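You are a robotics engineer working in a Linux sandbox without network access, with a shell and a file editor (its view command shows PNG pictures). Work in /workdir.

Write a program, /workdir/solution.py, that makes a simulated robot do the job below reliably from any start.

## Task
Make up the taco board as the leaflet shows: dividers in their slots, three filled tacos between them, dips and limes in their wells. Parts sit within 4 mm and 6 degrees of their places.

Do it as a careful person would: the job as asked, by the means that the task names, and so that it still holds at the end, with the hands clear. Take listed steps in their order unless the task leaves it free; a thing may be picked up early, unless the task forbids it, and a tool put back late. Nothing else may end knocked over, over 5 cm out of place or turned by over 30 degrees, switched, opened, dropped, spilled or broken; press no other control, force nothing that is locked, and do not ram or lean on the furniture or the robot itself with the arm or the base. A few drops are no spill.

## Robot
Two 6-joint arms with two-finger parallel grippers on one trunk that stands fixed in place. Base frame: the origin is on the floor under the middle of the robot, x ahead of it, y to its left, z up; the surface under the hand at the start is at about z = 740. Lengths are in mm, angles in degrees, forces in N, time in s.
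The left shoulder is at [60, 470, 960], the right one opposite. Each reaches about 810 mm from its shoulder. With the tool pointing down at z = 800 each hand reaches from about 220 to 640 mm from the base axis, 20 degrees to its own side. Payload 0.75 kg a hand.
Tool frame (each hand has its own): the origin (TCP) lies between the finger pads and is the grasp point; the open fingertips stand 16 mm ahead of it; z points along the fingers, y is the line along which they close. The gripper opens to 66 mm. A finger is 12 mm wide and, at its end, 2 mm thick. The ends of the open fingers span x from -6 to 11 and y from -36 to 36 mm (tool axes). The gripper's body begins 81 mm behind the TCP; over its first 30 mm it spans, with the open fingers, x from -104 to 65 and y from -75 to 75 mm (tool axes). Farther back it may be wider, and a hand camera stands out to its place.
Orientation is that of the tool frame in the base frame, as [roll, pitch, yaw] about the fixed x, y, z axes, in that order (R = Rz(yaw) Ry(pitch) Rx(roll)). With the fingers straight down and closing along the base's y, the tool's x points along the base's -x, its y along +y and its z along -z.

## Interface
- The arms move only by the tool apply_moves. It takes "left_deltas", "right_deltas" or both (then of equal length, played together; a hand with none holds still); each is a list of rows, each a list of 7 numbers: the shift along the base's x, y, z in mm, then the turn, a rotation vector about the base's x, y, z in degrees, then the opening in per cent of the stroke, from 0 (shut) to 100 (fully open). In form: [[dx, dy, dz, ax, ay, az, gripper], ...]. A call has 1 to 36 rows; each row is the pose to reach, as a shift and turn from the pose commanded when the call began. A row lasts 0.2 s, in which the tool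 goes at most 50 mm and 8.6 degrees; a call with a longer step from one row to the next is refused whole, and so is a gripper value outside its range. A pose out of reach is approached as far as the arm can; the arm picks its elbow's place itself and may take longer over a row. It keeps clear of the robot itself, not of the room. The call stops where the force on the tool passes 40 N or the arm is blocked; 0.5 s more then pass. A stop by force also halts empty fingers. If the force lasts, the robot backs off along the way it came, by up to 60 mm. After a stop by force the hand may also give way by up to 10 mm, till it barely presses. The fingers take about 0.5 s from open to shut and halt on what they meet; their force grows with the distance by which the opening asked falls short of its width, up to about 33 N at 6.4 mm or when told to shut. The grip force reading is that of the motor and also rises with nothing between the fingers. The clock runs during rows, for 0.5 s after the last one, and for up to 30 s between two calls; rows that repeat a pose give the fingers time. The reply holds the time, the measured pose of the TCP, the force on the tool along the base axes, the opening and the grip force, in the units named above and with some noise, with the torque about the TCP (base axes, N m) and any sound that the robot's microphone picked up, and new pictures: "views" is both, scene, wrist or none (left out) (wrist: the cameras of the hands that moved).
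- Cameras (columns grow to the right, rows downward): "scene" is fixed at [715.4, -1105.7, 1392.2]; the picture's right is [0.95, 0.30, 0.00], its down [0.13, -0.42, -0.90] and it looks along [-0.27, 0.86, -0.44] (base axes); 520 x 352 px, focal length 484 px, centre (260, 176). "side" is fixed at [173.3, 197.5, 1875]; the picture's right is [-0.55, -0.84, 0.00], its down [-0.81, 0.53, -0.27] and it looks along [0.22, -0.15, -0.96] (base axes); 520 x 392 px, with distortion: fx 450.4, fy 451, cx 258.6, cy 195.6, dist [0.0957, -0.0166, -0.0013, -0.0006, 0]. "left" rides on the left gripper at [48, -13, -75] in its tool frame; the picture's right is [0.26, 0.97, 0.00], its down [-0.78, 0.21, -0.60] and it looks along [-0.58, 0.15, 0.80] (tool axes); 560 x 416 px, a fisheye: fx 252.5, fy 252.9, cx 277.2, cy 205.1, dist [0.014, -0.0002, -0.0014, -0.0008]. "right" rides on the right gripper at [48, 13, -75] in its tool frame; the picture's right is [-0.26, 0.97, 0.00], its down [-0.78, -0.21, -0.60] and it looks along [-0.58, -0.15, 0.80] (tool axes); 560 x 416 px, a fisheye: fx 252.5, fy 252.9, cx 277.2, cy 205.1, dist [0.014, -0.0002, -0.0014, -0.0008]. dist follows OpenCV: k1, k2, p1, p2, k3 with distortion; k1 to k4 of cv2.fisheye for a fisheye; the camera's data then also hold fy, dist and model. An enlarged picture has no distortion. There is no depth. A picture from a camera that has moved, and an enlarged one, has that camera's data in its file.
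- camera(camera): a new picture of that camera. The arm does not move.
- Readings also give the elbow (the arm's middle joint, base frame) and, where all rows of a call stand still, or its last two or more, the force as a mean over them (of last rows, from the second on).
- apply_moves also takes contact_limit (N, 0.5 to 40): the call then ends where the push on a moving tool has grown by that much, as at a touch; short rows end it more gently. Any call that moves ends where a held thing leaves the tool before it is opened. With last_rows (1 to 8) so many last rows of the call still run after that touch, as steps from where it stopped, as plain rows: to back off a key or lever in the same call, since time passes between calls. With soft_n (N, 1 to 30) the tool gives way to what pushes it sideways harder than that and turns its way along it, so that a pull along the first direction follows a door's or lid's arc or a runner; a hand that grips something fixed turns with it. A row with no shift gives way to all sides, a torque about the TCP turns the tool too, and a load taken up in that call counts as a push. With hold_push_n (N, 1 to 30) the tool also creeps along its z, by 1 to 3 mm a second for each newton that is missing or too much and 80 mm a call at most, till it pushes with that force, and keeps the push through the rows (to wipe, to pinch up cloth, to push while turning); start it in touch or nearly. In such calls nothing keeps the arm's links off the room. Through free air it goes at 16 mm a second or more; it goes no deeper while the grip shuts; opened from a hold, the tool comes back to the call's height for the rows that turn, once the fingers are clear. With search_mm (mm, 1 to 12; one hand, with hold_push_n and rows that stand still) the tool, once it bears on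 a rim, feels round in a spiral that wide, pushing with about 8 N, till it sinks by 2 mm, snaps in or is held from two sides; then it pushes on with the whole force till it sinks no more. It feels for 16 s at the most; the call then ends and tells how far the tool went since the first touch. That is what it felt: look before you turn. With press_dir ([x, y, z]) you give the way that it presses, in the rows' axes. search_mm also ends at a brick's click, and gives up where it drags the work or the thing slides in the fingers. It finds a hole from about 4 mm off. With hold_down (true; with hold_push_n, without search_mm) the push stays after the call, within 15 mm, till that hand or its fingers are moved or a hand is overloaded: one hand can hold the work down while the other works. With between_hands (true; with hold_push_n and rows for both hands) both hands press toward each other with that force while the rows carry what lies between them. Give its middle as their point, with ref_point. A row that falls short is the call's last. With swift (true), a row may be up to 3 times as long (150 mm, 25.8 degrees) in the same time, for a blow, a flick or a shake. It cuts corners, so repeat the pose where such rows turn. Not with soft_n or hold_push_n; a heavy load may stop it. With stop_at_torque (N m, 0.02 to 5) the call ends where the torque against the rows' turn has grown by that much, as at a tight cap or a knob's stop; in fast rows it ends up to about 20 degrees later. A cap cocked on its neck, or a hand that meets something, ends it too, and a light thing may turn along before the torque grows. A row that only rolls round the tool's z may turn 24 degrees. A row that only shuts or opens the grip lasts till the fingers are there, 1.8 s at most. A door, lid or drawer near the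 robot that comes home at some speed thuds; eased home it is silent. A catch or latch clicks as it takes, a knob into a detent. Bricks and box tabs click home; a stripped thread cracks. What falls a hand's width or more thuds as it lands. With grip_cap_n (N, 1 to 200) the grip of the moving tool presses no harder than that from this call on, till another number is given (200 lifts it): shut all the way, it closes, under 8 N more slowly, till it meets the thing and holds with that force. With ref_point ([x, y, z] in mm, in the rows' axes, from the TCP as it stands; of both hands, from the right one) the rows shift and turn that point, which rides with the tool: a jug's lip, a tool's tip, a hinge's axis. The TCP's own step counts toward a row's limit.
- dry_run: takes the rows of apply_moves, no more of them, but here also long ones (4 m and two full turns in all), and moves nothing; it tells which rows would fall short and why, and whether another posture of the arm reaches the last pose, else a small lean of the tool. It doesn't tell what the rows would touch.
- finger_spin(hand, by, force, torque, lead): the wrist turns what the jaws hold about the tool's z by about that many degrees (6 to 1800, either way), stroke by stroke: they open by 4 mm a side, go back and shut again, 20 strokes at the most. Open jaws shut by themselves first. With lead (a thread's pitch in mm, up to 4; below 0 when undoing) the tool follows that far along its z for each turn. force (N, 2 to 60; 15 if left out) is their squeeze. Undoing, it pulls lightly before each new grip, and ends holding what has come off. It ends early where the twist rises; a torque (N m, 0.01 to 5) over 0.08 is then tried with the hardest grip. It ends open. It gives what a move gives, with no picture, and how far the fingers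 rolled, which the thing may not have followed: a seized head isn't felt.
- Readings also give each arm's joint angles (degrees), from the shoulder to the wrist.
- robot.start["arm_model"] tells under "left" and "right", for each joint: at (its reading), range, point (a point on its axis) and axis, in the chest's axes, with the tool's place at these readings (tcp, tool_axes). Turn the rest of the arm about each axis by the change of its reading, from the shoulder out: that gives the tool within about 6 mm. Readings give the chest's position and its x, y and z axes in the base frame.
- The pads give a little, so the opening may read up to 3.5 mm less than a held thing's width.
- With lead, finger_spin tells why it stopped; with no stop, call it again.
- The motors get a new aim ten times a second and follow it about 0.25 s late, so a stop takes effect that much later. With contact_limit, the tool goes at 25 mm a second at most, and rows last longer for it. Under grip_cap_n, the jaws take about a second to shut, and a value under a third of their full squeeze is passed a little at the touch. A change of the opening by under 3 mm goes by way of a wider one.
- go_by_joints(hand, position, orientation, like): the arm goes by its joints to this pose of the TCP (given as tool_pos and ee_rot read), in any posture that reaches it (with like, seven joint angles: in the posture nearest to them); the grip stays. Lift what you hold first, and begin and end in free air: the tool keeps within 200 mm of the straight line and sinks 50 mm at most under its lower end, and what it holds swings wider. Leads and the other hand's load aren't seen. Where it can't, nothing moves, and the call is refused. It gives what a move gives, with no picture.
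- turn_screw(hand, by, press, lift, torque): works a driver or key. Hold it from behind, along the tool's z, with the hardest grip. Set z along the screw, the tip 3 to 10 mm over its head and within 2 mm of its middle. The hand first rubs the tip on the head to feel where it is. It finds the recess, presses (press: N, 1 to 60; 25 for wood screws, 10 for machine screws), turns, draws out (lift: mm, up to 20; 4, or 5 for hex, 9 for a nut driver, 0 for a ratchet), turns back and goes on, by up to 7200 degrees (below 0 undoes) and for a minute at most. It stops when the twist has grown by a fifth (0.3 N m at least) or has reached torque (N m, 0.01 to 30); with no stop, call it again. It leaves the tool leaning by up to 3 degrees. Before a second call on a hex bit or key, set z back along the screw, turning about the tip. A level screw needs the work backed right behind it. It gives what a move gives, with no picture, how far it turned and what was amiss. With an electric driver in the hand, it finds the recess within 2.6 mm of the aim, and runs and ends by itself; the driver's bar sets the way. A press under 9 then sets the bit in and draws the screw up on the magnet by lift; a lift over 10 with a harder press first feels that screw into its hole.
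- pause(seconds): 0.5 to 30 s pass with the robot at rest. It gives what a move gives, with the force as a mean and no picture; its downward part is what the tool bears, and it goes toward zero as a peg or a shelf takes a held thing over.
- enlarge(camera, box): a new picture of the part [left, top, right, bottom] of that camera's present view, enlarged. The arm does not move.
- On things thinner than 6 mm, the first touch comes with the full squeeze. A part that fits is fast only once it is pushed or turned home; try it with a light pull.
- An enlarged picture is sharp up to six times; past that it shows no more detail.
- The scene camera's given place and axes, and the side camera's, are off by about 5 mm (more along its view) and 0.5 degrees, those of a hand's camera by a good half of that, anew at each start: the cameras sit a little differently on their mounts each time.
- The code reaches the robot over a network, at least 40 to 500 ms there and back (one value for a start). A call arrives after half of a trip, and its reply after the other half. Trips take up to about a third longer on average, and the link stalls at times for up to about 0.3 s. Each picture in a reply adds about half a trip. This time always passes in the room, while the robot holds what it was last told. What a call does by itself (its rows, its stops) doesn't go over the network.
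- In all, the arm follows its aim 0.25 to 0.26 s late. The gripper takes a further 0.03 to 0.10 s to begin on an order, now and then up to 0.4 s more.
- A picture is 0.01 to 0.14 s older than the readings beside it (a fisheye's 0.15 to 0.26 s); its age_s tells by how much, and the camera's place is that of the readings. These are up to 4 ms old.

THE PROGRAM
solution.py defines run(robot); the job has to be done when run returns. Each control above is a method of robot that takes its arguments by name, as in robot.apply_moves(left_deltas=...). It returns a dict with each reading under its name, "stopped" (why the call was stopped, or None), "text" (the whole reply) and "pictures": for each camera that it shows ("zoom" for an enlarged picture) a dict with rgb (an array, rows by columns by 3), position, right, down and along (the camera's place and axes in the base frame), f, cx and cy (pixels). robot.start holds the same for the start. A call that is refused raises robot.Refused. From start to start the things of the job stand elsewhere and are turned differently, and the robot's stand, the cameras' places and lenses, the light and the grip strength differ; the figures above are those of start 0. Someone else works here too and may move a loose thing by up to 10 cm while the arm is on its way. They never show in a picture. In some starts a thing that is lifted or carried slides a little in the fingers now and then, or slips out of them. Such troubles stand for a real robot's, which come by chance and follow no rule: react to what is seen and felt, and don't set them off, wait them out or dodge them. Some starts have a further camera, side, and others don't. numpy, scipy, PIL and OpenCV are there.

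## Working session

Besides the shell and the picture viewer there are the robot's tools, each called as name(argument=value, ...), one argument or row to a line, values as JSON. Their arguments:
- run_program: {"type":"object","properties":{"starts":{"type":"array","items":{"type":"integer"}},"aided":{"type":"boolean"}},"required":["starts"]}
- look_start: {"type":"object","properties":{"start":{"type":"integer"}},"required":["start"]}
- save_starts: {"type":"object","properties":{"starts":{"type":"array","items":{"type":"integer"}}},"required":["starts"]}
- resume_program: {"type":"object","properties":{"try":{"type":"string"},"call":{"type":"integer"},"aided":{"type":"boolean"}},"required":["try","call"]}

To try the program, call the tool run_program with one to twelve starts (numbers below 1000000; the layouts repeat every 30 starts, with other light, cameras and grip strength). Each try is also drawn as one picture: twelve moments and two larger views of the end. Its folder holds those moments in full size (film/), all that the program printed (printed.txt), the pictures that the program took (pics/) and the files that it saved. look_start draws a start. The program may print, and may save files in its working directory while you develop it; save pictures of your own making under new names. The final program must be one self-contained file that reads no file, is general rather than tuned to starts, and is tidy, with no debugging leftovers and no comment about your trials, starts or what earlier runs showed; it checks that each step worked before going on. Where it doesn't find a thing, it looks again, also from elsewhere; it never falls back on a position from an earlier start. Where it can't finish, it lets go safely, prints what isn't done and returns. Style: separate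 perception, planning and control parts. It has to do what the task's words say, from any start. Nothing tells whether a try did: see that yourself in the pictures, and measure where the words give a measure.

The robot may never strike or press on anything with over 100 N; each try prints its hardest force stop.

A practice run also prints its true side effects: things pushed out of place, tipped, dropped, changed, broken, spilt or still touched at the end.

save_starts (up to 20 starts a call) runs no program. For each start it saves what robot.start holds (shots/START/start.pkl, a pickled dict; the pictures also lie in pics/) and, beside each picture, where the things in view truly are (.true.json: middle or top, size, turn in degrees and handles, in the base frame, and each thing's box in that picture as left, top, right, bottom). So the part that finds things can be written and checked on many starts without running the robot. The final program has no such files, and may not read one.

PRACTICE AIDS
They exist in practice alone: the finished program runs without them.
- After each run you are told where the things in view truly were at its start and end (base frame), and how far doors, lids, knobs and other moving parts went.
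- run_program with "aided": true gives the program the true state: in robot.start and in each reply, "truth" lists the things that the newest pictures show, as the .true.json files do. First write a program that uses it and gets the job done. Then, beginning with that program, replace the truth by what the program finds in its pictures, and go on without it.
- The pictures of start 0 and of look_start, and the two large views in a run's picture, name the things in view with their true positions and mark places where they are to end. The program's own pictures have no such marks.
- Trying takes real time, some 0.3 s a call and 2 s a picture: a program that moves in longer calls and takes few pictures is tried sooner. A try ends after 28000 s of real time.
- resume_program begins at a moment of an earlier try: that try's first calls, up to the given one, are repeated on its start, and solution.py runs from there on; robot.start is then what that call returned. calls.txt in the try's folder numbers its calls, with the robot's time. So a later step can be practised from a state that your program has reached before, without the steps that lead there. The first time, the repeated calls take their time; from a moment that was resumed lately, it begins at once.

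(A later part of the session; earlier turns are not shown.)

```bash
cd /workdir && cat src/e_planning.py
```

```text
# =============================================================================
# Planning
# =============================================================================

@dataclass
class Grip:
    """How a kind is held: its width, the height of the point pinched, and how far the tips go past that."""

    width: float
    height: float
    depth: float
    offsets: tuple
    force: float


GRIPS = {
    DIVIDER: Grip(18.0, 29.0, 7.0, (0, -11, 11, -22, 22), 28.0),
    SHELL: Grip(51.0, 56.0, 10.0, (0,), 6.0),
    MEAT: Grip(25.0, 12.0, 2.0, (0, -16, 16, -32, 32), 10.0),
    CHEESE: Grip(24.0, 7.0, 3.0, (0, -14, 14, -28, 28), 8.0),
    TOMATO: Grip(25.0, 7.0, 3.0, (0,), 3.5),
    AVOCADO: Grip(25.0, 7.0, 3.0, (0,), 3.5),
    LIME: Grip(46.0, 23.0, 8.0, (0,), 6.0),
    CREAM: Grip(54.0, 25.0, 7.0, (0,), 14.0),
    SALSA: Grip(54.0, 25.0, 7.0, (0,), 14.0),
}
RELEASE_GAP = 3.5
LEANS = (0, 8, 16, 24, 30, 36, 41, 46, 50, 54, -8, -16, -24, -32, -40)


def finger_points():
    """Points on one finger, from its inner face outward."""
    depth, along, out = grid([0, 4, 8, 12, 17, 23, 30, 38, 47, 58, 70], [-1, 0, 1], [0, 1]).T
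    return np.column_stack([along * np.minimum(6 + 0.36 * depth, 27.5),
                            np.where(out, np.minimum(2.5 + 0.42 * depth, 29), 0.085 * depth), depth])


FINGER = finger_points()
HAND_BODY = np.vstack([
    grid([-22, 24], [-76, -57, -38, 38, 57, 76], [90]), grid([-22, 24], [-76, 76], [120]),  # rail
    grid([-52], [-24, 0, 24], [86]), grid([-65], [-24, 0, 24], [98]),  # camera
    grid([45, 80, 115], [-25, 0, 25], [114]), grid([128], [-25, 25], [140]),  # bracket
    grid([-40, 40], [-40, 40], [165, 205, 250]),  # wrist
])


def hand_points(opening):
    finger = FINGER + [0, opening / 2, 0]
    return np.vstack([finger, finger * [1, -1, 1], HAND_BODY])


def clearance(poses, points, things):
    """For each pose, the room that the points leave above or beside the things; less for points far out."""
    placed = apply(poses, points).reshape(-1, 3)
    gaps = np.minimum(placed[:, Z] - TABLE, 30.0)
    for thing in things:
        shape, local = thing.kind.shape, apply(inv(thing.pose), placed)
        near = np.flatnonzero(((local > shape.corners.min(0) - 30) & (local < shape.corners.max(0) + 30)).all(1))
        for planes in shape.covers:
            gaps[near] = np.minimum(gaps[near], (local[near] @ planes[:, :3].T + planes[:, 3]).max(1, initial=-99))
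    return (gaps.reshape(-1, len(points)) - np.clip(0.06 * (points[:, Z] - 30), 0, 6)).min(1)


def hand_room(arm, poses, opening, things):
    """The hand's clearance as it truly stands, and from the robot's body as the robot itself reckons it."""
    return np.minimum(clearance(poses, hand_points(opening), things),
                      clearance(arm.forward(arm.joints_for(poses)), HAND_BODY, ROBOT_BODY))


def raised(arm, poses, rise):
    """The hand's poses lifted, and drawn toward the shoulder where the arm would fall short."""
    wrist = origin(poses) + HAND_LENGTH * poses[..., :3, Z] - arm.shoulder
    reach, radius = np.maximum(norm(wrist, axis=-1), 596.0), norm(wrist[..., :2], axis=-1)
    pull = np.minimum(np.sqrt(reach ** 2 - (wrist[..., Z] + rise) ** 2) / radius, 1) - 1
    return shift(wrist[..., X] * pull, wrist[..., Y] * pull, rise) @ poses


def hover(poses):
    """Where the hand waits to see what it is to grasp, or has just let go."""
    return shift(z=34.0) @ poses @ shift(z=32.0)


def strain(arm, poses, rise=34.0):
    """A cost for nearing the arm's limits on the way down to each pose."""
    slack = np.minimum(arm.slack(poses), arm.slack(shift(z=rise) @ poses))
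    return np.where(slack > 0, np.exp(-slack / 6) + (arm.joints_for(poses)[..., 5] / 200) ** 2, np.inf)


def misgiving(part, poses):
    """A cost for coming to a part much as the hand did when it failed."""
    return sum(3 * np.exp(-(step_between(failure, poses) ** 2).sum(1) / 18 ** 2) for failure in part.failures)


def grasps(kind, askew=False):
    """Poses of the hand in a part's frame as it comes and once the fingers have squared the part, and their costs."""
    grip = GRIPS[kind]
    offset, flip, twist, roll, lean = grid(grip.offsets, (0, 180) if kind.period == 360 else (0,),
                                           (0, -18, 18, -35, 35) if askew and kind.period else (0,),
                                           (0, -8, 8, -16, 16) if askew else (0,), LEANS).T
    pinch = shift(offset, 0, grip.height + 2.5 * np.sin(np.radians(abs(lean))) + 0.12 * abs(roll)) @ turn(Z, flip)
    tips = turn(Y, -lean) @ shift(z=-grip.depth)
    costs = ((lean - 5) / 32) ** 2 + (offset / 22) ** 2 + (twist / 20) ** 2 + (roll / 8) ** 2
    return pinch @ turn(Z, twist) @ turn(X, roll) @ tips, pinch @ tips, costs


def symmetries(kind):
    return turn(Z, np.arange(0, 360, kind.period or 15))


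def pick_costs(arm, part, hands, others):
    """For hand poses in the part's frame: the cost of picking it up so, and the opening to come with."""
    poses = part.pose @ hands
    base = strain(arm, poses) + misgiving(part, poses)
    skew = np.arccos(np.minimum(abs(hands[:, Y, Y]), 1)) if part.kind.period else np.arcsin(abs(hands[:, Z, Y]))
    span = ((GRIPS[part.kind].width + 16 * np.sin(skew)) / np.cos(skew)).round()
    costs, openings = np.full(len(poses), np.inf), np.zeros(len(poses))
    for width, gap in itertools.product(np.unique(span), (7.0, 4.5, 2.5)):
        index, opening = np.flatnonzero(np.isfinite(base) & (span == width)), min(width + 2 * gap, STROKE)
        room = np.minimum(hand_room(arm, poses[index], opening, others),
                          clearance(hover(poses[index]), hand_points(STROKE), others) - 3)
        cost = base[index] + np.where(room > -3, 0.4 * np.maximum(3.5 - room, 0) ** 2, np.inf) + 10 / gap ** 2
        openings[index] = np.where(cost < costs[index], opening, openings[index])
        costs[index] = np.minimum(cost, costs[index])
    return costs, openings


def release_rise(kind, poses, others):
    """How far above each pose the fingers must stay, as they do not fit down into a shell."""
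    rises, points = np.zeros(len(poses)), hand_points(GRIPS[kind].width + RELEASE_GAP)
    most, room = (48.0, 1.8) if kind in FILLINGS else (4.0, 0.8)
    for step in most / 2 ** np.arange(1, 7):
        rises += step * (clearance(shift(z=rises + step) @ poses, points, others) < room)
    return np.where(rises < 0.98 * most, rises, np.inf)


def place_costs(arm, kind, poses, others):
    costs = strain(arm, poses, 65.0 if kind in FILLINGS else 45.0)
    index = np.flatnonzero(np.isfinite(costs))
    rises = release_rise(kind, poses[index], others)
    room = clearance(shift(z=np.minimum(rises, 99)) @ poses[index], HAND_BODY, others)
    costs[index] += rises / 20 + (np.maximum(10 - room, 0) / 6) ** 2
    return costs


@dataclass
class Move:
    """The hand's pose in a part's frame to take it and to hold it (None: to drag it), and where the part is to stand."""

    cost: float
    arm: ArmModel
    part: Thing
    grasp: np.ndarray
    hold: np.ndarray
    opening: float
    goal: np.ndarray
    final: bool


class Options:
    """For each of a set of grasps, the cheapest way for one arm to pick a part up with it."""

    def __init__(self, arm, part, others, askew=False):
        self.arm, self.part = arm, part
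        self.hands, self.holds, own_costs = grasps(part.kind, askew)
        turns = symmetries(part.kind)
        costs, openings = (values.reshape(len(turns), -1) for values in
                           pick_costs(arm, part, (turns[:, None] @ self.hands).reshape(-1, 4, 4), others))
        self.costs, self.turns = costs.min(0) + own_costs, turns[costs.argmin(0)]
        self.openings = np.choose(costs.argmin(0), openings)

    def move(self, further_costs, goals, final):
        best = np.argmin(self.costs + further_costs)
        spin = self.turns[best]
        return Move((self.costs + further_costs)[best], self.arm, self.part, spin @ self.hands[best],
                    spin @ self.holds[best], self.openings[best], goals[best] @ inv(spin), final)


def endings(arm, kind, goal, others):
    """For each plain grasp, the cost of setting the part in its place, and the turn in which to."""
    goals = goal @ symmetries(kind)
    costs = place_costs(arm, kind, (goals[:, None] @ grasps(kind)[0]).reshape(-1, 4, 4), others).reshape(len(goals), -1)
    return costs.min(0), goals[costs.argmin(0)]


def resting_spots(kind, things, bare):
    """Poses on the board, the trays and the bare table where a part can stand for a while, well clear of all else."""
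    turns = turn(Z, np.arange(0, kind.period or 1, 30))
    body = np.vstack([kind.shape.points[::4], [0, 0, 0]]) * [1, 1, 0] + [0, 0, 16]
    body = np.vstack([body, body * [0.5, 0.5, 1]])

    def every_way(points):
        return (shift(*points.T)[:, None] @ turns).reshape(-1, 4, 4)

    def clear(poses, obstacles):
        return poses[clearance(poses, body, [Thing(thing.kind, shift(z=40) @ thing.pose) for thing in obstacles]) > 12]

    spots = [clear(every_way(bare), things)]
    for floor in (thing for thing in things if thing.kind in FLOORS):
        half = floor.kind.shape.size[:2] / 2
        pitch, margin = (12, 3) if floor.kind is BOARD else (36, 22)
        local = every_way(grid(*[np.arange(-limit, limit, pitch) for limit in half], [FLOORS[floor.kind]]))
        foot = apply(local, prism(kind.shape.footprint, 0))[..., :2]
        fits = (abs(foot) < half - margin).all((1, 2))
        if floor.kind is BOARD:
            core = (foot + foot.mean(1, keepdims=True)) / 2
            for hole in HOLES:
                fits &= ~(abs(core - hole.mean(0)) < np.ptp(hole, axis=0) / 2 + 3).all(2).any(1)
        spots.append(clear(floor.pose @ local[fits], [thing for thing in things if thing.kind not in FLOORS]))
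    return np.vstack(spots)


def relays(part, finishes, spots, others, askew):
    """Moves to resting spots from which an arm can take the part on to its place."""
    kind, turns = part.kind, symmetries(part.kind)
    hands, _, own_costs = grasps(kind)

    def reach_costs(arm, poses, costs):
        few = np.argsort(costs)[:12]
        return (strain(arm, spots[:, None, None] @ turns[:, None] @ poses[few]) + costs[few]).min((1, 2))

    starts = [Options(arm, part, others, askew) for arm in finishes]
    bounds = (np.min([reach_costs(start.arm, start.holds, start.costs) for start in starts], 0)
              + np.min([reach_costs(arm, hands, own_costs + costs) for arm, (costs, _) in finishes.items()], 0))
    moves = []
    for index in np.argsort(bounds)[:60]:
        if bounds[index] + 0.8 >= min((move.cost for move in moves), default=np.inf):
            break
        resting = Thing(kind, spots[index])
        onward = min(Options(arm, resting, others).move(*finish, True).cost for arm, finish in finishes.items())
        for start in starts:
            few = np.argsort(start.costs)[:12]
            costs = np.full((len(turns), len(start.holds)), np.inf)
            costs[:, few] = pick_costs(start.arm, resting, (turns[:, None] @ start.holds[few]).reshape(-1, 4, 4),
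                                       others)[0].reshape(len(turns), -1)
            moves.append(start.move(costs.min(0) + onward, resting.pose @ turns[costs.argmin(0)], False))
    return moves


def drag_to(arm, part, goal, others, final):
    """The best way to slide a part to the goal under the fingertips, which are shut to reach into a shell."""
    twist, lean = grid(np.arange(0, 360, 15), LEANS).T
    hands = shift(z=part.kind.shape.size[Z]) @ turn(Z, twist) @ turn(Y, -lean) @ shift(6 * np.sign(lean))
    opening, costs = 0.0 if final else 8.0, (lean / 45) ** 2 + misgiving(part, part.pose @ hands)
    for share in (0.0, 1.0, 0.5):
        poses = shift(*share * (origin(goal) - origin(part.pose))) @ part.pose @ hands
        costs = costs + strain(arm, poses) / 2
        index = np.flatnonzero(costs < 30)
        costs[index] += np.maximum(3 - hand_room(arm, poses[index], opening, others), 0) ** 2
    return Move(costs.min(), arm, part, hands[costs.argmin()], None, opening, goal, final)


def drags(arm, part, others):
    """Drags after which a part can be picked up better than now, each rated by how well."""
    waist = part.kind.shape.points[::3] * [1, 1, 0] + [0, 0, 6]
    moves, present = [], Options(arm, part, others, True).costs.min()
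    for bearing in range(0, 360, 30):
        poses = shift(*np.outer(turn(Z, bearing)[:2, X], np.arange(0, 241, 10))) @ part.pose
        room = clearance(poses, waist, others)
        ends = poses[np.minimum.accumulate(room) >= min(room[0] - 0.5, 5)][:1:-3]
        for rank, move in enumerate(move for end in ends if (move := drag_to(arm, part, end, others, False)).cost < 6):
            onward = Options(arm, Thing(part.kind, move.goal), others, rank == 0).costs.min()
            if onward < present - 1.5:
                moves.append(replace(move, cost=move.cost + onward + norm(origin(move.goal) - origin(part.pose)) / 80))
    return moves


class Planner:
    """Chooses the next move toward filling a place."""

    def __init__(self, arms, scene):
        self.arms, self.scene = arms, scene

    def next_move(self, place):
        """Set right or clear away what lies on the place, or else fetch a part; None if no move is found."""
        scene = self.scene
        ghost = Thing(place.kind, scene.goal(place))
        for part in sorted(scene.loose, key=lambda part: -part.middle[Z]):
            if part.kind in FILLINGS and scene.sits(part, place, 20):
                return min((drag_to(arm, part, ghost.pose, scene.things(part), True) for arm in self.arms),
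                           key=lambda move: move.cost)
            if overlap(part, ghost) > 0:
                own = next(other for other in [place] + scene.places if other.kind is part.kind and other not in scene.placed)
                return self._fetch([part], own, [] if own is place else [ghost])
        return self._fetch([part for part in scene.loose if part.kind is place.kind], place, [])

    def _fetch(self, parts, place, kept_clear):
        """The best move that brings one of the parts nearer to the place, and into it unless another is to be kept clear."""
        def effort(move):
            return move.cost + (0.0 if move.final else 2.5 if move.hold is not None else 6.0)

        moves, stages = [], [("direct", 7.0), ("relay", 10.0), ("askew", 11.0), ("drag", np.inf)]
        for stage, enough in stages[1:] if kept_clear else stages:
            for part in parts:
                others = self.scene.things(part) + kept_clear
                finishes = {arm: endings(arm, part.kind, self.scene.goal(place), others) for arm in self.arms}
                if stage == "direct":
                    moves += [Options(arm, part, others).move(*finishes[arm], True) for arm in self.arms]
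                elif stage != "drag":
                    spots = resting_spots(part.kind, others, self.scene.bare)
                    moves += relays(part, finishes, spots, others, stage == "askew")
                elif part.kind in FILLINGS:
                    moves += [move for arm in self.arms for move in drags(arm, part, others)]
            best = min(moves, key=effort, default=None)
            if best and effort(best) < enough:
                return best
        return None


def eased(length, speed):
    """Fractions of a way, one for each row, that start and end gently."""
    rows = int(np.ceil(max(2, 1.7 * length / speed, 1.8 * length ** (1 / 3))))
    time = np.arange(1, rows + 1) / rows
    return time ** 3 * (10 - 15 * time + 6 * time ** 2)


def straight(start, end, speed=14.0):
    step = step_between(start, end)
    return np.array([nudged(start, part * step) for part in eased(max(norm(step[:3]), 4 * norm(step[3:])), speed)])


def swing(arm, stations, speed):
    """A path by the joints from the first pose to the last that passes near those between."""
    def way(joints):
        steps = step_between(arm.hand(joints[:-1]), arm.hand(joints[1:]))
        return np.append(0, np.cumsum(np.maximum(norm(steps[:, :3], axis=1), 5.6 * norm(steps[:, 3:], axis=1)) + 1e-6))

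    def along(lengths):
        return np.column_stack([np.interp(lengths, marks, column) for column in dense.T])

    corners = arm.joints_for(np.array(stations))
    dense = np.vstack([np.linspace(a, b, 8) for a, b in zip(corners, corners[1:])])
    marks = way(dense)
    lengths = eased(marks[-1], speed) * marks[-1]
    blend = np.minimum(np.minimum(lengths, marks[-1] - lengths), 25.0)
    return arm.hand((along(lengths - blend) + along(lengths) + along(lengths + blend)) / 3)


def route(arm, start, end, points, things, speed):
    """The lowest path on which the points that ride with the hand keep clear of the things."""
    heights = np.array([origin(start)[Z], origin(end)[Z]])
    needed = min(14.0, clearance(np.array([start, end]), points, things).min() - 1.5)
    paths = []
    for rise in (0, 15, 30, 45, 60, 80, 100, 130, 170, 220):
        lifts = np.maximum(heights.min() + rise - heights, 0)
        stations = [start, raised(arm, start, lifts[0]), raised(arm, end, lifts[1]), end]
        paths.append((clearance(swing(arm, stations, 15.0), points, things).min(), -rise, stations))
        if paths[-1][0] >= needed:
            break
    return swing(arm, max(paths)[2], speed)


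def vantage(arm, target, aside=0.0, back=0.0, height=1220.0, spin=20.0):
    """A pose that points the fingers at the target, with the wrist that high, aside and back from it."""
    offset = target[:2] - arm.shoulder[:2]
    bearing = np.degrees(np.arctan2(offset[1], offset[0])) + aside * arm.sign
    radius = np.clip(norm(offset) - back, 200.0, np.sqrt(585.0 ** 2 - (height - arm.shoulder[Z]) ** 2))
    wrist = origin(shift(*arm.shoulder[:2], height) @ turn(Z, bearing) @ shift(radius))
    up = unit(wrist - target)
    left = unit(np.cross(up, turn(Z, bearing)[:3, X]))
    pose = shift(*wrist)
    pose[:3, :3] = np.transpose([np.cross(left, up), left, up])
    return pose @ turn(Z, spin * arm.sign) @ shift(z=-HAND_LENGTH)
```

```bash
cd /workdir && cat src/f_control.py src/f_hand.py
```

```text
# =============================================================================
# Control
# =============================================================================

class Drive:
    """Moves one arm along paths of true hand poses, making up for sag and joint friction.

    A joint stands still until its order lies beyond a certain play, so each order leads
    its joint by that play.  A Kalman filter learns from the readings what is left over:
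    the offset of the robot's commanded pose, more sag, more play, and the load's weight.
    """

    ROW_SHIFT, ROW_TURN, MOST_ROWS = 48.0, 8.3, 36
    OFFSET, SAG, PLAY, LOAD = slice(0, 6), slice(6, 12), slice(12, 18), slice(18, 19)
    SOFTNESS = np.degrees([1, 1, 1, 4, 4, 4]) / 140e3
    NOISE = np.array([0.35] * 3 + [0.16] * 3)

    def __init__(self, robot, model):
        self.robot, self.model, self.side = robot, model, model.side
        self.grip = STROKE
        self.sense, self.learnt = np.zeros(6), np.zeros(19)
        self.doubt = np.diag([1.5, 1.5, 2.0, 0.4, 0.4, 0.3] + [0.02, 0.1, 0.1, 0.05, 0.05, 0.02]
                             + [0.03, 0.08, 0.05, 0.04, 0.04, 0.04] + [0.0]) ** 2
        self._read(robot.start)
        self.order = self._order_for(self.joints) + [0, 0.31, 0.07, 0, 0, 0]

    @property
    def pose(self):
        return self.model.hand(self.joints)

    def follow(self, *legs, openings=None, look=False, free=True):
        """Go along the legs, each with its opening; free says that the hand is to end without touching."""
        rows, joints, travel = [], self.joints, np.zeros(6)
        for leg, opening in zip(legs, openings or [self.grip] * len(legs)):
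            aims = self.model.joints_for(leg)
            for index, aim in enumerate(aims):
                ahead = aims[index:] - joints
                ahead = ahead[(abs(ahead) > 0.025).argmax(0), range(6)]
                sense = np.where(abs(ahead) > 0.025, np.sign(ahead), self.sense if index else 0)
                changed, self.sense = sense != self.sense, sense
                if index == 0 and changed.any():
                    rows.append(np.append(self._order_for(joints), opening))
                travel = np.where(changed, 0, travel) + abs(aim - joints)
                joints = aim
                rows.append(np.append(self._order_for(joints), opening))
        self._send(rows + rows[-1:] * (2 if look else 1), look)
        if free and not self.stopped and abs(self.joints - joints).max() < 3.0:
            self._learn((travel > 0.15) & (self.sense != 0))

    def settle(self, pose, play):
        """Correct the hand's pose till it is no farther than that to the side of the given one."""
        for _ in range(3):
            gap = origin(self.pose) - origin(pose)
            if self.stopped or max(norm(gap[:2]), abs(gap[Z]) / 2.5, norm(step_between(pose, self.pose)[3:])) < play:
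                return
            self.follow(straight(self.pose, pose))
            note("   settle", gap, origin(self.pose) - origin(pose))  #DEV

    def set_fingers(self, opening, force=None):
        self._send([np.append(self.order, opening)] * 3, **({} if force is None else {"grip_cap_n": force}))

    def expect_load(self, weight):
        """Make up for this weight from now on; one below zero presses down."""
        self._forget(self.LOAD, 0.5 * max(weight, 0))
        self.learnt[self.LOAD] = weight

    def _tool(self, joints):
        return self.model.forward(joints) @ inv(TOOL_TO_HAND)

    def _jacobian(self, joints):
        """The tool's shift in the base's axes and turn in its own, for a degree of each joint."""
        here, moved = self._tool(joints), self._tool(joints + 0.01 * np.eye(6))
        return np.hstack([origin(moved) - origin(here), step_between(here, moved)[:, 3:]]).T / 0.01

    def _effects(self, jacobian):
        """What each state of the filter adds to the orders."""
        return np.column_stack([-inv(jacobian), np.eye(6), np.diag(self.sense), np.degrees(jacobian[Z]) * self.SOFTNESS])

    def _order_for(self, joints):
        angles = np.radians([joints[1], joints[1] + joints[2], joints[3], joints[4]])
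        (upper, fore, twist, bend), cos = np.sin(angles), np.cos(angles)
        sag = [0, 0.1 + 1.05 * upper + 0.66 * fore, 0.39 * fore - 0.02, -0.64 * fore * twist * bend,
               0.31 * (cos[1] * bend + fore * cos[2] * cos[3]), 0]
        play = [0.14, 0.76 + 0.57 * upper, 0.35, 0.08, 0.15, 0.13]
        return joints - sag + self.sense * play + self._effects(self._jacobian(joints)) @ self.learnt

    def _learn(self, moved):
        effects = self._effects(self._jacobian(self.joints))[moved]
        noise = effects[:, self.OFFSET] * self.NOISE
        self.doubt[self.SAG, self.SAG] += np.diag([0.004, 0.02, 0.015, 0.01, 0.01, 0.005]) ** 2
        spread = effects @ self.doubt @ effects.T + noise @ noise.T + 0.03 ** 2 * np.eye(len(effects))
        surprise = (self.order - self._order_for(self.joints))[moved]
        gain = self.doubt @ effects.T @ inv(spread) / max(1.0, surprise @ inv(spread) @ surprise / 20)
        self.learnt += gain @ surprise
        self.doubt -= gain @ effects @ self.doubt
        offset = self.learnt[self.OFFSET]
        tool = shift(*offset[:3]) @ nudged(self._tool(self.order), offset * [0, 0, 0, 1, 1, 1])
        self.order, self.learnt[self.OFFSET] = self.model.inverse(tool @ TOOL_TO_HAND), 0

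    def _forget(self, states, spread):
        self.doubt[states], self.doubt[:, states] = 0, 0
        self.doubt[states, states] = np.diag(np.atleast_1d(spread)) ** 2

    def _start_afresh(self, order, doubt):
        """Take this to be what the robot commands, after a call that did not run to its end."""
        self.order, self.stopped = order, True
        self._forget(self.OFFSET, doubt * np.array([1, 1, 1, 0.2, 0.2, 0.2]))

    def _read(self, reply):
        self.joints = self.model.inverse(self.model.read_pose(reply))
        self.opening = reply[self.side + "_opening"]
        self.picture = (reply.get("pictures") or {}).get(self.side)
        self.stopped = False
        if reply.get("stopped"):
            self.sense = np.zeros(6)
            self._start_afresh(self.joints, 1.0)
        elif "out of reach" in reply.get("text", ""):
            self._start_afresh(self._order_for(self.joints), 5.0)

    def _send(self, aims, look=False, **options):
        rows, last = [], self.order
        for *order, opening in aims:
            step = step_between(self._tool(last), self._tool(np.array(order)))
            pieces = int(max(norm(step[:3]) / self.ROW_SHIFT, norm(step[3:]) / self.ROW_TURN)) + 1
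            rows += [np.append(row, opening) for row in np.linspace(last, order, pieces + (pieces > 2) + 1)[1:]]
            last = np.array(order)
        for first in range(0, len(rows), self.MOST_ROWS):
            batch = np.array(rows[first:first + self.MOST_ROWS])
            start, poses = self._tool(self.order), self._tool(batch[:, :6])
            turns = Rotation.from_matrix(poses[:, :3, :3] @ start[:3, :3].T).as_rotvec(degrees=True)
            deltas = np.column_stack([origin(poses) - origin(start), turns, np.minimum(batch[:, 6] / STROKE, 1) * 100])
            views = "wrist" if look and first + self.MOST_ROWS >= len(rows) else "none"
            reply = self.robot.apply_moves(**{self.side + "_deltas": deltas.tolist()}, views=views, **options)
            self.order, self.grip = batch[-1, :6], batch[-1, 6]
            self._read(reply)
            if self.stopped:
                return


class Setback(Exception):
    """A step did not work, and the job goes on from a new look."""


class BoardAstray(Setback):
    """The board isn't where it was."""


class Hand:
    """The skills of one arm, guided by its camera."""

    HOPS = [(0, 0), (0, 0), (0, 1), (0, -1), (1.3, 0), (-1.3, 0), (1.5, 1), (-1.5, -1), (1.5, -1), (-1.5, 1), (3, 0), (-3, 0)]

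    def __init__(self, robot, arm, scene):
        self.arm, self.drive, self.scene = arm, Drive(robot, arm), scene
        self.view = None
        self.load = self.hold = None

    def go(self, *legs, openings=None, look=False, free=True):
        drive = self.drive
        drive.follow(*legs, openings=openings, look=look, free=free)
        if drive.picture:
            self.view = View(self.arm, drive.joints, drive.opening, drive.picture)
        if self.load:
            kind, self.load.pose = self.load.kind, drive.pose @ inv(self.hold)
            if drive.opening < 0.4 * GRIPS[kind].width:
                self.let_go(drive.opening + RELEASE_GAP)
                raise Setback(f"the {kind.name} slipped out of the fingers")
        if free and (drive.stopped or norm(origin(drive.pose) - origin(legs[-1][-1])) > 25):
            drive.follow(straight(drive.pose, raised(self.arm, drive.pose, 25.0)))
            raise Setback(f"the {self.arm.side} arm was held up on its way")

    def travel(self, pose, look=True):
        self.go(route(self.arm, self.drive.pose, pose, hand_points(STROKE), self.scene.things(), 45.0),
                openings=[STROKE], look=look)
        return self.view

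    def check(self, part):
        """See that a loose part stands where it is thought to; if it doesn't, it counts as lost."""
        if not self.scene.locate(part, self.view):
            self.scene.loose.remove(part)
            raise Setback(f"the {part.kind.name} is not where it was expected")

    def approach(self, move):
        """Bring the fingers just above the part, looking twice on the way; returns the pose to go down to."""
        part, drive, planned = move.part, self.drive, move.part.pose

        def sighted():
            self.check(part)
            if abs(step_between(planned, part.pose)).max() > 6:
                raise Setback(f"the {part.kind.name} has shifted")
            return part.pose @ move.grasp

        self.travel(hover(planned @ move.grasp))
        rise = shift(z=part.kind.shape.size[Z] - origin(move.grasp)[Z] + 9 + 30 * abs(move.grasp[Z, Y]))
        aim = sighted()
        if move.hold is None:
            drive.set_fingers(move.opening, 10.0)
            self.go(straight(drive.pose, rise @ aim))
        else:
            self.go(straight(drive.pose, rise @ aim), openings=[move.opening], look=True)
            aim = sighted()
        drive.settle(rise @ aim, 1.5)
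        return aim

    def pick(self, move):
        part, drive, grip = move.part, self.drive, GRIPS[move.part.kind]
        aim = self.approach(move)
        self.go(straight(drive.pose, aim), free=False)
        note("  at grasp", origin(drive.pose) - origin(aim), step_between(aim, drive.pose)[3:])  #DEV
        if origin(drive.pose)[Z] < origin(aim)[Z] + 4.5:
            drive.set_fingers(0.0, grip.force)
            short = origin(inv(aim) @ drive.pose)
            note("  gripped", drive.opening, short)  #DEV
            if grip.width - 7 < drive.opening < (grip.width + 4 if np.allclose(move.grasp, move.hold) else move.opening):
                self.scene.loose.remove(part)
                self.load, self.hold = part, move.hold @ shift(short[X], 0, short[Z])
                drive.expect_load(0.4)
                return
        self.let_go(move.opening)
        self.check(part)
        raise Setback(f"the fingers missed the {part.kind.name}")

    def drag(self, move, place):
        """Press on the part and slide it; as the soft arm trails, each pull aims farther by the last one's lag."""
        part, drive, scene = move.part, self.drive, self.scene
        aim = self.approach(move)
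        if move.final:
            scene.track_place(place, self.view)
        way = (origin(scene.goal(place) if move.final else move.goal) - origin(part.pose)) * [1, 1, 0]
        self.go(straight(drive.pose, aim), free=False)
        end, lag = shift(*way) @ drive.pose, 0.0
        note("  touch", origin(drive.pose) - origin(aim), "way", way)  #DEV
        drive.expect_load(-2.0 if move.final else -3.5)
        self.go(straight(drive.pose, shift(z=-0.5) @ drive.pose), free=False)
        for _ in range(6):
            short = (origin(end) - origin(drive.pose)) * [1, 1, 0]
            note("  dragged", -short, origin(drive.pose)[Z] - origin(aim)[Z])  #DEV
            if drive.stopped or short @ unit(way) < (0.6 if move.final else 6.0):
                break
            target = shift(*short + lag) @ drive.pose
            self.go(straight(drive.pose, target, 6.0), free=False)
            lag = unit(way) * max((origin(target) - origin(drive.pose)) @ unit(way), 0)
        part.pose = shift(*way) @ part.pose
        self.let_go(move.opening)

    def carry(self, goal):
        """Bring the load to a little above the goal, and see how it lies in the fingers."""
        drive, things = self.drive, self.scene.things()
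        points = np.vstack([hand_points(drive.opening), apply(inv(self.hold), self.load.kind.shape.points[::3])])
        overs = shift(z=np.arange(12, 90, 3)) @ goal @ self.hold
        over = overs[np.argmax(np.minimum(clearance(overs, points, things), 13))]
        lifted = shift(z=26) @ drive.pose
        self.go(straight(drive.pose, lifted), route(self.arm, lifted, over, points, things, 38.0), look=True)
        note("  carried", origin(drive.pose) - origin(over), drive.opening)  #DEV

    def check_hold(self):
        seen = self.scene.locate_held(self.load, self.view)
        self.hold = inv(self.load.pose) @ self.view.hand
        return seen

    def take_aim(self, place, spin):
        """From the latest view, the hand's pose at which to let go of the load at its place."""
        scene, kind = self.scene, self.load.kind
        if not self.check_hold():
            raise Setback(f"the {kind.name} has slid in the fingers")
        if not scene.track_place(place, self.view, [self.load]):
            raise BoardAstray("the board is not where it was")
        aim = scene.goal(place) @ spin @ self.hold
        rise = release_rise(kind, aim[None], scene.things())[0]
        if np.isinf(rise) or self.arm.slack(shift(z=rise) @ aim) < -1.5:
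            raise Setback(f"the {kind.name} can't be placed as it is held")
        return shift(z=rise if place.sunk else max(rise, 2.0)) @ aim

    def lower(self, place, spin):
        """Bring the load down to its place; if it stands on its hole's rim, lift it and try again."""
        drive, gap = self.drive, shift(z=WELL_DEPTH + 4.5 if place.sunk else 0.0)
        aim = self.take_aim(place, spin)
        for hop in self.HOPS:
            near = shift(z=2.0 * (place.kind is SHELL)) @ gap @ aim
            high = shift(z=max(origin(drive.pose)[Z] - origin(near)[Z] - 5, 0)) @ near
            self.go(straight(drive.pose, high), straight(high, near), look=True)
            aim = shift(*self.scene.board.pose[:2, :2] @ hop) @ self.take_aim(place, spin)
            drive.settle(gap @ aim, 0.8)
            note("  above", origin(drive.pose) - origin(gap @ aim), step_between(aim, drive.pose)[3:], "drop", origin(aim @ inv(self.hold))[Z] - origin(self.scene.goal(place))[Z])  #DEV
            if place.sunk:
                self.go(straight(drive.pose, shift(z=-2.0) @ aim), free=False)
                note("  down", origin(drive.pose) - origin(aim), step_between(aim, drive.pose)[3:])  #DEV
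            if origin(drive.pose)[Z] < origin(aim)[Z] + (3.0 if place.sunk else 5.0):
                return
        raise Setback(f"the {self.load.kind.name} does not go down into its place")

    def put_in(self, place, spin):
        self.carry(self.scene.goal(place) @ spin)
        self.lower(place, spin)
        self.release(self.scene.goal(place) @ spin, RELEASE_GAP if place.kind in FILLINGS else 8.0)

    def set_down(self, goal):
        """Stand the load on a free spot."""
        self.carry(goal)
        self.check_hold()
        self.go(straight(self.drive.pose, shift(*origin(goal) - origin(self.load.pose)) @ self.drive.pose), free=False)
        self.release(level(self.load.pose, origin(goal)[Z]), 10.0)

    def release(self, pose, gap):
        part, self.load.pose = self.load, pose
        self.scene.loose.append(part)
        self.let_go(max(self.drive.opening, GRIPS[part.kind].width) + gap)

    def let_go(self, opening):
        """Open the fingers that far, draw them out upward, and look."""
        drive, self.load = self.drive, None
        before = drive.pose  #DEV
        if opening != drive.grip:
            drive.set_fingers(opening)
        note("  opened", drive.opening, origin(drive.pose) - origin(before))  #DEV
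        drive.expect_load(0.0)
        up, end = shift(z=26) @ drive.pose, hover(drive.pose)
        self.go(straight(drive.pose, up), straight(up, end, 20.0), end[None], openings=[opening, opening, STROKE], look=True)

    def perform(self, move, place):
        """Carry out a move and see where the part has ended; the fingers are empty afterward in any case."""
        part, scene = move.part, self.scene
        if move.hold is None:
            self.drag(move, place)
        else:
            spin = inv(scene.goal(place)) @ move.goal
            self.pick(move)
            source = part.pose
            try:
                self.put_in(place, spin) if move.final else self.set_down(move.goal)
            finally:
                if self.load:
                    self.set_down(source)
        if move.final:
            scene.track_place(place, self.view)
            if place.sunk:
                scene.check_seat(part, self.view)
        self.check(part)
```

```bash
cd /workdir && cat src/g_job.py src/z_dev.py; cat tmp/dev.py tmp/ed.py tmp/ev.sh
```

```text
# =============================================================================
# The job
# =============================================================================

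class Job:
    """Finds the things, fills the places in the leaflet's order, and mends what goes wrong."""

    ATTEMPTS = 10
    CLOSE_VIEWS = [(0, 60, 1220, 30), (22, 130, 1120, 110), (0, 230, 1090, 20), (-12, 130, 1120, -70), (0, 0, 1120, -110)]
    SURVEY = {"left": [(290, 60, 30), (620, 130, 25), (520, 330, 15), (540, 560, -10), (330, 600, -20), (310, 330, 20)],
              "right": [(290, -80, 30), (500, -150, 25), (720, -230, 15), (520, -400, 5), (320, -400, 10)]}

    def __init__(self, robot):
        self.steps = leaflet_steps()
        self.scene = Scene([place for step in self.steps for place in step])
        self.arms = [ArmModel(side, robot.start) for side in ("right", "left")]
        self.planner = Planner(self.arms, self.scene)
        self.hands = {arm: Hand(robot, arm, self.scene) for arm in self.arms}
        self.abroad = list(self.arms)
        self.survey_angles = itertools.cycle((0, -14, 12))

    def park(self, but=None):
        for arm in list(self.abroad):
            if arm is not but:
                self.hands[arm].travel(shift(330, 470 * arm.sign, 960), look=False)
                self.abroad.remove(arm)

    def use(self, arm):
        """This arm's hand, with the other arm out of its way."""
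        self.park(but=arm)
        self.abroad = [arm]
        return self.hands[arm]

    def survey(self):
        aside = next(self.survey_angles)
        return [self.use(arm).travel(vantage(arm, np.array([x, y, TABLE]), aside, spin=spin))
                for arm in self.arms for x, y, spin in self.SURVEY[arm.side]]

    def look_over(self, point):
        arm = min(self.arms, key=lambda arm: norm(point - arm.shoulder) - 100 * (arm in self.abroad))
        return [self.use(arm).travel(vantage(arm, point, *how)) for how in ((0, 20, 1180, 25), (8, 90, 1200, 90))]

    def get_bearings(self):
        """Calibrate the arms on the board and find the things; False if the board can't be made out."""
        for _ in range(3):
            views = self.survey()
            for guess in likely_poses(BOARD, views, 1):
                close = [self.use(arm).travel(vantage(arm, origin(guess) + [0, 0, BOARD_TOP], *how))
                         for arm in self.arms[::-1] for how in self.CLOSE_VIEWS]
                board = calibrate(self.arms, close)
                if board is not None:
                    note("calibrated", origin(board), heading(board))  #DEV
                    for view in views + close:
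                        view.refresh()
                    self.scene.set_board(board)
                    self.scene.take_stock(views + close)
                    if self.scene.unaccounted():
                        self.scene.recover(self.survey(), 0.55)
                    return True
        return False

    def seek(self, hand, point):
        """Look for a lost part: in the hand's latest view, over where it was last, then all over the table."""
        self.scene.recover([hand.view], 0.9)
        if self.scene.unaccounted():
            self.scene.recover(self.look_over(np.append(point[:2], TABLE)), 0.7)
        if self.scene.unaccounted():
            self.scene.take_stock(self.survey())

    def advance(self, place):
        """Make one move toward filling a place."""
        save_state(self)  #DEV
        move = self.planner.next_move(place)
        if move is None:
            print(f"Looking again: no {place.kind.name} is in sight and in reach.")
            self.scene.take_stock(self.survey())
            return
        hand, part, start = self.use(move.arm), move.part, move.part.pose
        note_move(move)  #DEV
        try:
            hand.perform(move, place)
        except BoardAstray as setback:
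            print(f"Looking again: {setback}.")
            self.scene.find_board(self.look_over(self.scene.board.middle))
        except Setback as setback:
            print(f"Looking again: {setback}.")
            part.failures.append(start @ move.grasp)
            if part not in self.scene.loose:
                self.seek(hand, origin(part.pose))

    def fill(self, place):
        """Work on a place till a part sits in it; each near miss widens the play a little, toward what the task allows."""
        scene, play = self.scene, 3.3 if place.sunk else 2.2
        for _ in range(self.ATTEMPTS):
            try:
                self.advance(place)
            except Setback as setback:
                print(f"Starting over: {setback}.")
            for part in scene.loose:
                if part.kind is place.kind and norm(scene.error(part, place)[:2]) < 15: note("  RESULT", part.kind.name, scene.error(part, place))  #DEV
                if scene.sits(part, place, play):
                    scene.loose.remove(part)
                    scene.placed[place] = part
                    return
                if scene.sits(part, place, 20):
                    play = min(play + 0.4, 3.6)

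    def review(self):
        """Look over the finished board."""
        scene = self.scene
        views = self.look_over(scene.board.middle)
        for place, part in list(scene.placed.items()):
            for view in best_views(views, part.kind, part.pose, scene.things(part), 2):
                scene.track_board(view)
                found = scene.locate(part, view)
                note("  REVIEW", part.kind.name, found, scene.error(part, place))  #DEV

    def run(self):
        try:
            if self.get_bearings():
                for step in self.steps:
                    for place in step:
                        if place not in self.scene.placed:
                            self.fill(place)
                    if not all(place in self.scene.placed for place in step):
                        break
                self.review()
            self.park()
        except Setback as setback:
            print(f"Giving up: {setback}.")
        undone = [place.kind.name for place in self.scene.places if place not in self.scene.placed]
        print("Not in place: " + ", ".join(undone) + "." if undone else "The taco board is made up.")


def run(robot):
    Job(robot).run()


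import pickle, time
np.set_printoptions(precision=1, suppress=True, linewidth=200)
_LIMIT = 2300
_OUT = open("log.txt", "w"); _PK = open("views.pkl", "wb"); _S = dict(n=0, t=0, truth=None, k=0)
def note(*a):
    print(f"[{_S['n']} {_S['t']:.0f}s]", *[round(float(x), 2) if isinstance(x, (float, np.floating)) else x for x in a], file=_OUT, flush=True)
_print = print
def print(*a, **k):
    if not k: note("PRINT", *a)
    else: _print(*a, **k)
def note_move(m):
    note("move", m.part.kind.name, m.arm.side, "final" if m.final else "drag" if m.hold is None else "relay", m.cost, m.opening, origin(m.part.pose), origin(m.goal), Rotation.from_matrix(m.grasp[:3, :3]).as_euler("ZXY", True), origin(m.grasp))
def sketch(tag, view, kind, expected, match, others):
    _S["k"] += 1
    note(f"   #{_S['k']}", tag, kind.name, step_between(expected, match.pose), match.support, match.colour, match.share)
    pickle.dump(dict(k=_S["k"], n=view.n, tag=tag, side=view.arm.side, mount=view.arm.nominal_mount, errors=view.arm.errors, balance=view.arm.balance, kind=kind.name,
                     expected=expected, pose=match.pose, support=match.support, others=[(t.kind.name, t.pose) for t in others]), _PK); _PK.flush()
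_read0, _view0, _run0 = Drive._read, View.__init__, run
def _read(self, reply):
    _read0(self, reply); _S["t"] = reply["time"]; _S["truth"] = reply.get("truth")
    if reply["time"] > 0: _S["n"] += 1
    if reply["time"] > _LIMIT: raise RuntimeError("dev time limit")
    heard = [l for l in reply.get("text", "").splitlines() if not l.startswith(("time", "left_", "right_", "left joints", "right joints", "chest", "stops so far"))]
    if reply.get("stopped") or any(w in l for l in heard for w in ("sound", "heard", "short", "felt", "touch", "reach", "slip", "left the")): note("  !!", " / ".join(heard)[:500])
def _view(self, arm, joints, opening, picture):
    _view0(self, arm, joints, opening, picture); self.n = _S["n"]
    pickle.dump(dict(tag="view", n=self.n, side=arm.side, joints=joints, opening=opening, picture=dict(picture), truth=_S["truth"]), _PK)
Drive._read, View.__init__ = _read, _view
def run(robot):
    pickle.dump({k: v for k, v in robot.start.items()}, _PK); t0 = time.time()
    try: _run0(robot)
    finally: note("end; wall", time.time() - t0, "cpu", time.process_time()); _PK.flush()

_KINDS = {k.name: k for k in list(globals().values()) if isinstance(k, Kind)}
def save_state(job):
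    sc = job.scene; T = lambda ts: [(t.kind.name, t.pose, t.failures) for t in ts]
    pickle.dump(dict(tag="state", n=_S["n"], k0=_S["k"], arms={a.side: (a.errors, a.balance, a.nominal_mount, {k: getattr(job.hands[a].drive, k) for k in ("order", "sense", "learnt", "doubt", "grip")}) for a in job.arms},
        board=sc.board.pose, home=sc.board_home, bare=sc.bare, furniture=T(sc.furniture), loose=T(sc.loose), placed={sc.places.index(p): t.pose for p, t in sc.placed.items()}, abroad=[a.side for a in job.abroad]), _PK)
_STATE = None
_bearings0 = Job.get_bearings
def _bearings(job):
    if _STATE is None: return _bearings0(job)
    import base64; s = pickle.loads(base64.b64decode(_STATE)); sc = job.scene; T = lambda ts: [Thing(_KINDS[n], p, f) for n, p, f in ts]
    for a in job.arms:
        a.errors, a.balance, a.nominal_mount, d = s["arms"][a.side]; job.hands[a].drive.__dict__.update(d)
    sc.set_board(s["home"]); sc.board.pose, sc.bare, sc.furniture, sc.loose = s["board"], s["bare"], T(s["furniture"]), T(s["loose"])
    sc.placed = {sc.places[i]: Thing(sc.places[i].kind, p) for i, p in s["placed"].items()}; job.abroad = [a for a in job.arms if a.side in s["abroad"]]; _S["n"], _S["k"] = s["n"], s["k0"]
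    return True
Job.get_bearings = _bearings
_arm0 = ArmModel.__init__
def _arm(self, side, start):
    if _STATE is not None: start = dict(start, pictures={side: dict(position=[0, 0, 0], right=[1, 0, 0], down=[0, 1, 0], along=[0, 0, 1])})
    _arm0(self, side, start)
ArmModel.__init__ = _arm
import sys,pickle,glob,time,os; sys.path.insert(0,'/workdir/tmp')
from mont import mont
for _f in sorted(glob.glob('/workdir/src/[a-y]_*.py')): exec(compile(open(_f).read(),_f,'exec'))
np.set_printoptions(precision=2,suppress=True,linewidth=220)
NAMES={'taco board':BOARD,'taco divider':DIVIDER,'stand-up shell':SHELL,'taco meat portion':MEAT,'cheese stick':CHEESE,'tomato slice':TOMATO,'avocado slice':AVOCADO}
def true_things(tr): return [Thing(NAMES[t['name']],shift(*t['centre'][:2],t['foot_top_z'][0])@turn(Z,t['yaw']+90)) for t in tr if t['name'] in NAMES]
def draw(view,things,scale=1,crop=None,text=None,others=None,col=(255,0,255)):
    im=cv2.resize(view.rgb[:,:,::-1],None,fx=scale,fy=scale,interpolation=cv2.INTER_CUBIC)
    for t in things:
        c=Contour(view,t.kind,t.pose,[o for o in (things if others is None else others) if o is not t])
        for p,o in zip(c.pixels,c.outline):
            x,y=np.round((p+.5)*scale-.5).astype(int); im[y:y+1+(scale>1.9),x:x+1+(scale>1.9)]=col if o else (255,255,0)
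    if crop is not None:
        P,r=crop; c=(view.project(P[None])[0]*scale); im=cv2.getRectSubPix(im,(r,r),(float(round(c[0]))+.5,float(round(c[1]))+.5))
    if text: cv2.putText(im,text,(2,12),0,.42,(0,0,0),3); cv2.putText(im,text,(2,12),0,.42,(255,255,255),1)
    return im
def survey_runs():
    E=pickle.load(open('/workdir/tmp/boot.pkl','rb'))
    for f in sorted(glob.glob('runs/00[89]_*/log.pkl')):
        st,L=pickle.load(open(f,'rb')); arms={s:ArmModel(s,st) for s in('left','right')}
        for s,a in arms.items(): a.errors=np.delete(E[f,s],[6,7,8])
        yield f[14:16],st,arms,L
def mkviews(arms,L): return [View(arms[l['side']],l['joints'],l['opening'],l['picture']) for l in L]
def cal_runs(only=None):
    C=pickle.load(open('/workdir/tmp/cal2.pkl','rb'))
    for f in sorted(glob.glob('runs/00[89]_*/log.pkl')):
        name=f[14:16]
        if only and name not in only: continue
        st,L=pickle.load(open(f,'rb')); arms={s:ArmModel(s,st) for s in('left','right')}; b,E=C[name]
        for s,a in arms.items(): a.errors,a.balance=E[s]
        T=true_things(st['truth']); M=b@inv(T[0].pose)
        for t in T: t.pose=M@t.pose
        yield name,arms,T,mkviews(arms,L)
def ortho(V,z=750,pitch=1.5):
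    xs, ys = np.arange(950,130,-pitch), np.arange(900,-860,-pitch); P=grid(xs,ys,[z]).reshape(len(xs),len(ys),3); tot=0;w=1e-12
    for v in V:
        p=v.project(P); t=sample(v.free,p)*((v.eye[Z]-z)/norm(v.eye-P,axis=2))**20; tot=tot+t[...,None]*sample(v.rgb,p)*v.arm.balance; w=w+t
    return np.clip(tot/w[...,None],0,255).astype(np.uint8)[:,:,::-1].copy(),lambda p:np.round(np.stack([(900-p[...,1])/pitch,(950-p[...,0])/pitch],-1)).astype(np.int32)
class Zoom(View):
    def __init__(self,p):
        self.p=p; View.__init__(self,None,None,66,dict(p,dist=[0,0,0,0]))
    def refresh(self):
        p=self.p; c=shift(*p['position']); u,_,v=np.linalg.svd(np.transpose([p['right'],p['down'],p['along']])); c[:3,:3]=u@v
        self.camera=c; self.eye=origin(c); self.cells=(self.rgb//6).astype(np.int32)@np.int32([43*43,43,1]); self.free=cv2.erode(np.ones(self.rgb.shape[:2],np.float32),np.ones((7,7)),borderValue=0)
    def project(self,P):
        l=(P-self.eye)@self.camera[:3,:3]; return l[...,:2]/np.maximum(l[...,2:],1)*self.focal+self.centre
    def ground(self,u,v,z):
        d=self.camera[:3,:3]@np.r_[(np.array([u,v])-self.centre)/self.focal,1]; return self.eye+d*(z-self.eye[2])/d[2]
KN={k.name:k for k in(BOARD,TRAY,BINS,WALL,BEAM,ARM_FOOT,LEAFLET,DIVIDER,SHELL,MEAT,CHEESE,TOMATO,AVOCADO,LIME,CREAM,SALSA)}
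def furn(name): return [Thing(KN[n],p) for n,p in pickle.load(open('/workdir/tmp/furn.pkl','rb'))[name]]
import json
def layout_truth(n):
    R={}
    for f in glob.glob(f'/workdir/shots/{n}/pics/*.true.json'):
        for t in json.load(open(f))['things']: R[t['name'],tuple(t['centre'])]=t
    return list(R.values())
def note(*a): pass
def sketch(*a): pass
def load_run(r):
    f=open(glob.glob(f'/workdir/runs/{r}*/views.pkl')[0],'rb'); st=pickle.load(f); V={}; S={}
    try:
        while True:
            d=pickle.load(f)
            if d['tag']=='view': V[d['n']]=d
            elif d['tag']=='state': st.setdefault('states',{})[d['n']]=d
            else: S[d['k']]=d
    except (EOFError,pickle.UnpicklingError): pass
    return st,V,S
def sk_view(st,V,s):
    a=ArmModel(s['side'],st if 'mount' not in s else dict(st,pictures={s['side']:dict(position=[0,0,0],right=[1,0,0],down=[0,1,0],along=[0,0,1])})); a.nominal_mount=s.get('mount',a.nominal_mount); a.errors,a.balance=s['errors'],s['balance']; d=V[s['n']]; v=View(a,d['joints'],d['opening'],d['picture']); v.truth=d['truth']
    return v,KN[s['kind']],[Thing(KN[n],p) for n,p in s['others']]
def sk_draw(v,k,pose,oth,text,size=300):
    P=v.project(apply(pose,k.shape.corners)); r=min(max(np.ptp(P,axis=0).max()*1.25,120),416); c=np.clip((P.max(0)+P.min(0))/2,r/2,[560-r/2,416-r/2]); sc=size/r
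    im=cv2.warpAffine(v.rgb[:,:,::-1],np.array([[sc,0,size/2-sc*c[0]],[0,sc,size/2-sc*c[1]]]),(size,size),flags=cv2.INTER_CUBIC); C=Contour(v,k,pose,oth)
    for p,o in zip(C.pixels,C.outline):
        x,y=np.round((p-c)*sc+size/2-.5).astype(int)
        if 0<=x<size and 0<=y<size: im[y:y+2,x:x+2]=(255,0,255) if o else (255,200,0)
    cv2.putText(im,text,(2,12),0,.42,(0,0,0),3); cv2.putText(im,text,(2,12),0,.42,(255,255,255),1); return im

def state_scene(st,n):
    s=st['states'][n]; arms=[]
    for side in('right','left'):
        a=ArmModel(side,dict(st,pictures={side:dict(position=[0,0,0],right=[1,0,0],down=[0,1,0],along=[0,0,1])})); a.errors,a.balance,a.nominal_mount,_=s['arms'][side]; arms.append(a)
    sc=Scene([p for x in leaflet_steps() for p in x]); T=lambda ts:[Thing(KN[k],p,f) for k,p,f in ts]
    sc.set_board(s['home']); sc.board.pose,sc.bare,sc.furniture,sc.loose=s['board'],s['bare'],T(s['furniture']),T(s['loose']); sc.placed={sc.places[i]:Thing(sc.places[i].kind,p) for i,p in s['placed'].items()}
    return arms,sc
def save_state(j): pass
def sub(p,a,b,new):
    p='/workdir/src/'+p; s=open(p).read(); i=s.index(a); j=s.index(b,i+1) if b else len(s); open(p,'w').write(s[:i]+new+s[j:])
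def rep(p,a,b):
    p='/workdir/src/'+p; s=open(p).read(); assert s.count(a)==1,(a,s.count(a)); open(p,'w').write(s.replace(a,b))
#!/bin/bash
# events of a run: each PRINT/!! with the move it belongs to
for r in "$@"; do for d in runs/$r; do echo "== $d"; awk '/\] move /{m=$0; sub(/ \[[^\[]*\]$/,"",m)} /#[0-9]+ /{k=$0; sub(/^\[[^\]]*\] +/,"",k)} /at grasp|gripped|down|dragged/{k=$0; sub(/^\[[^\]]*\] +/,"",k); g=k} /PRINT|!!|end;/{if(m!=""){print m; m=""}; print "     " $0 " <" ($0 ~ /missed/ ? g : k) ">"}' $d/log.txt | sed -e 's/  */ /g; s/\[ /[/g; s/Looking again: //; s/PRINT //' | cut -c1-${W:-170} | head -${N:-40}; done; done
```

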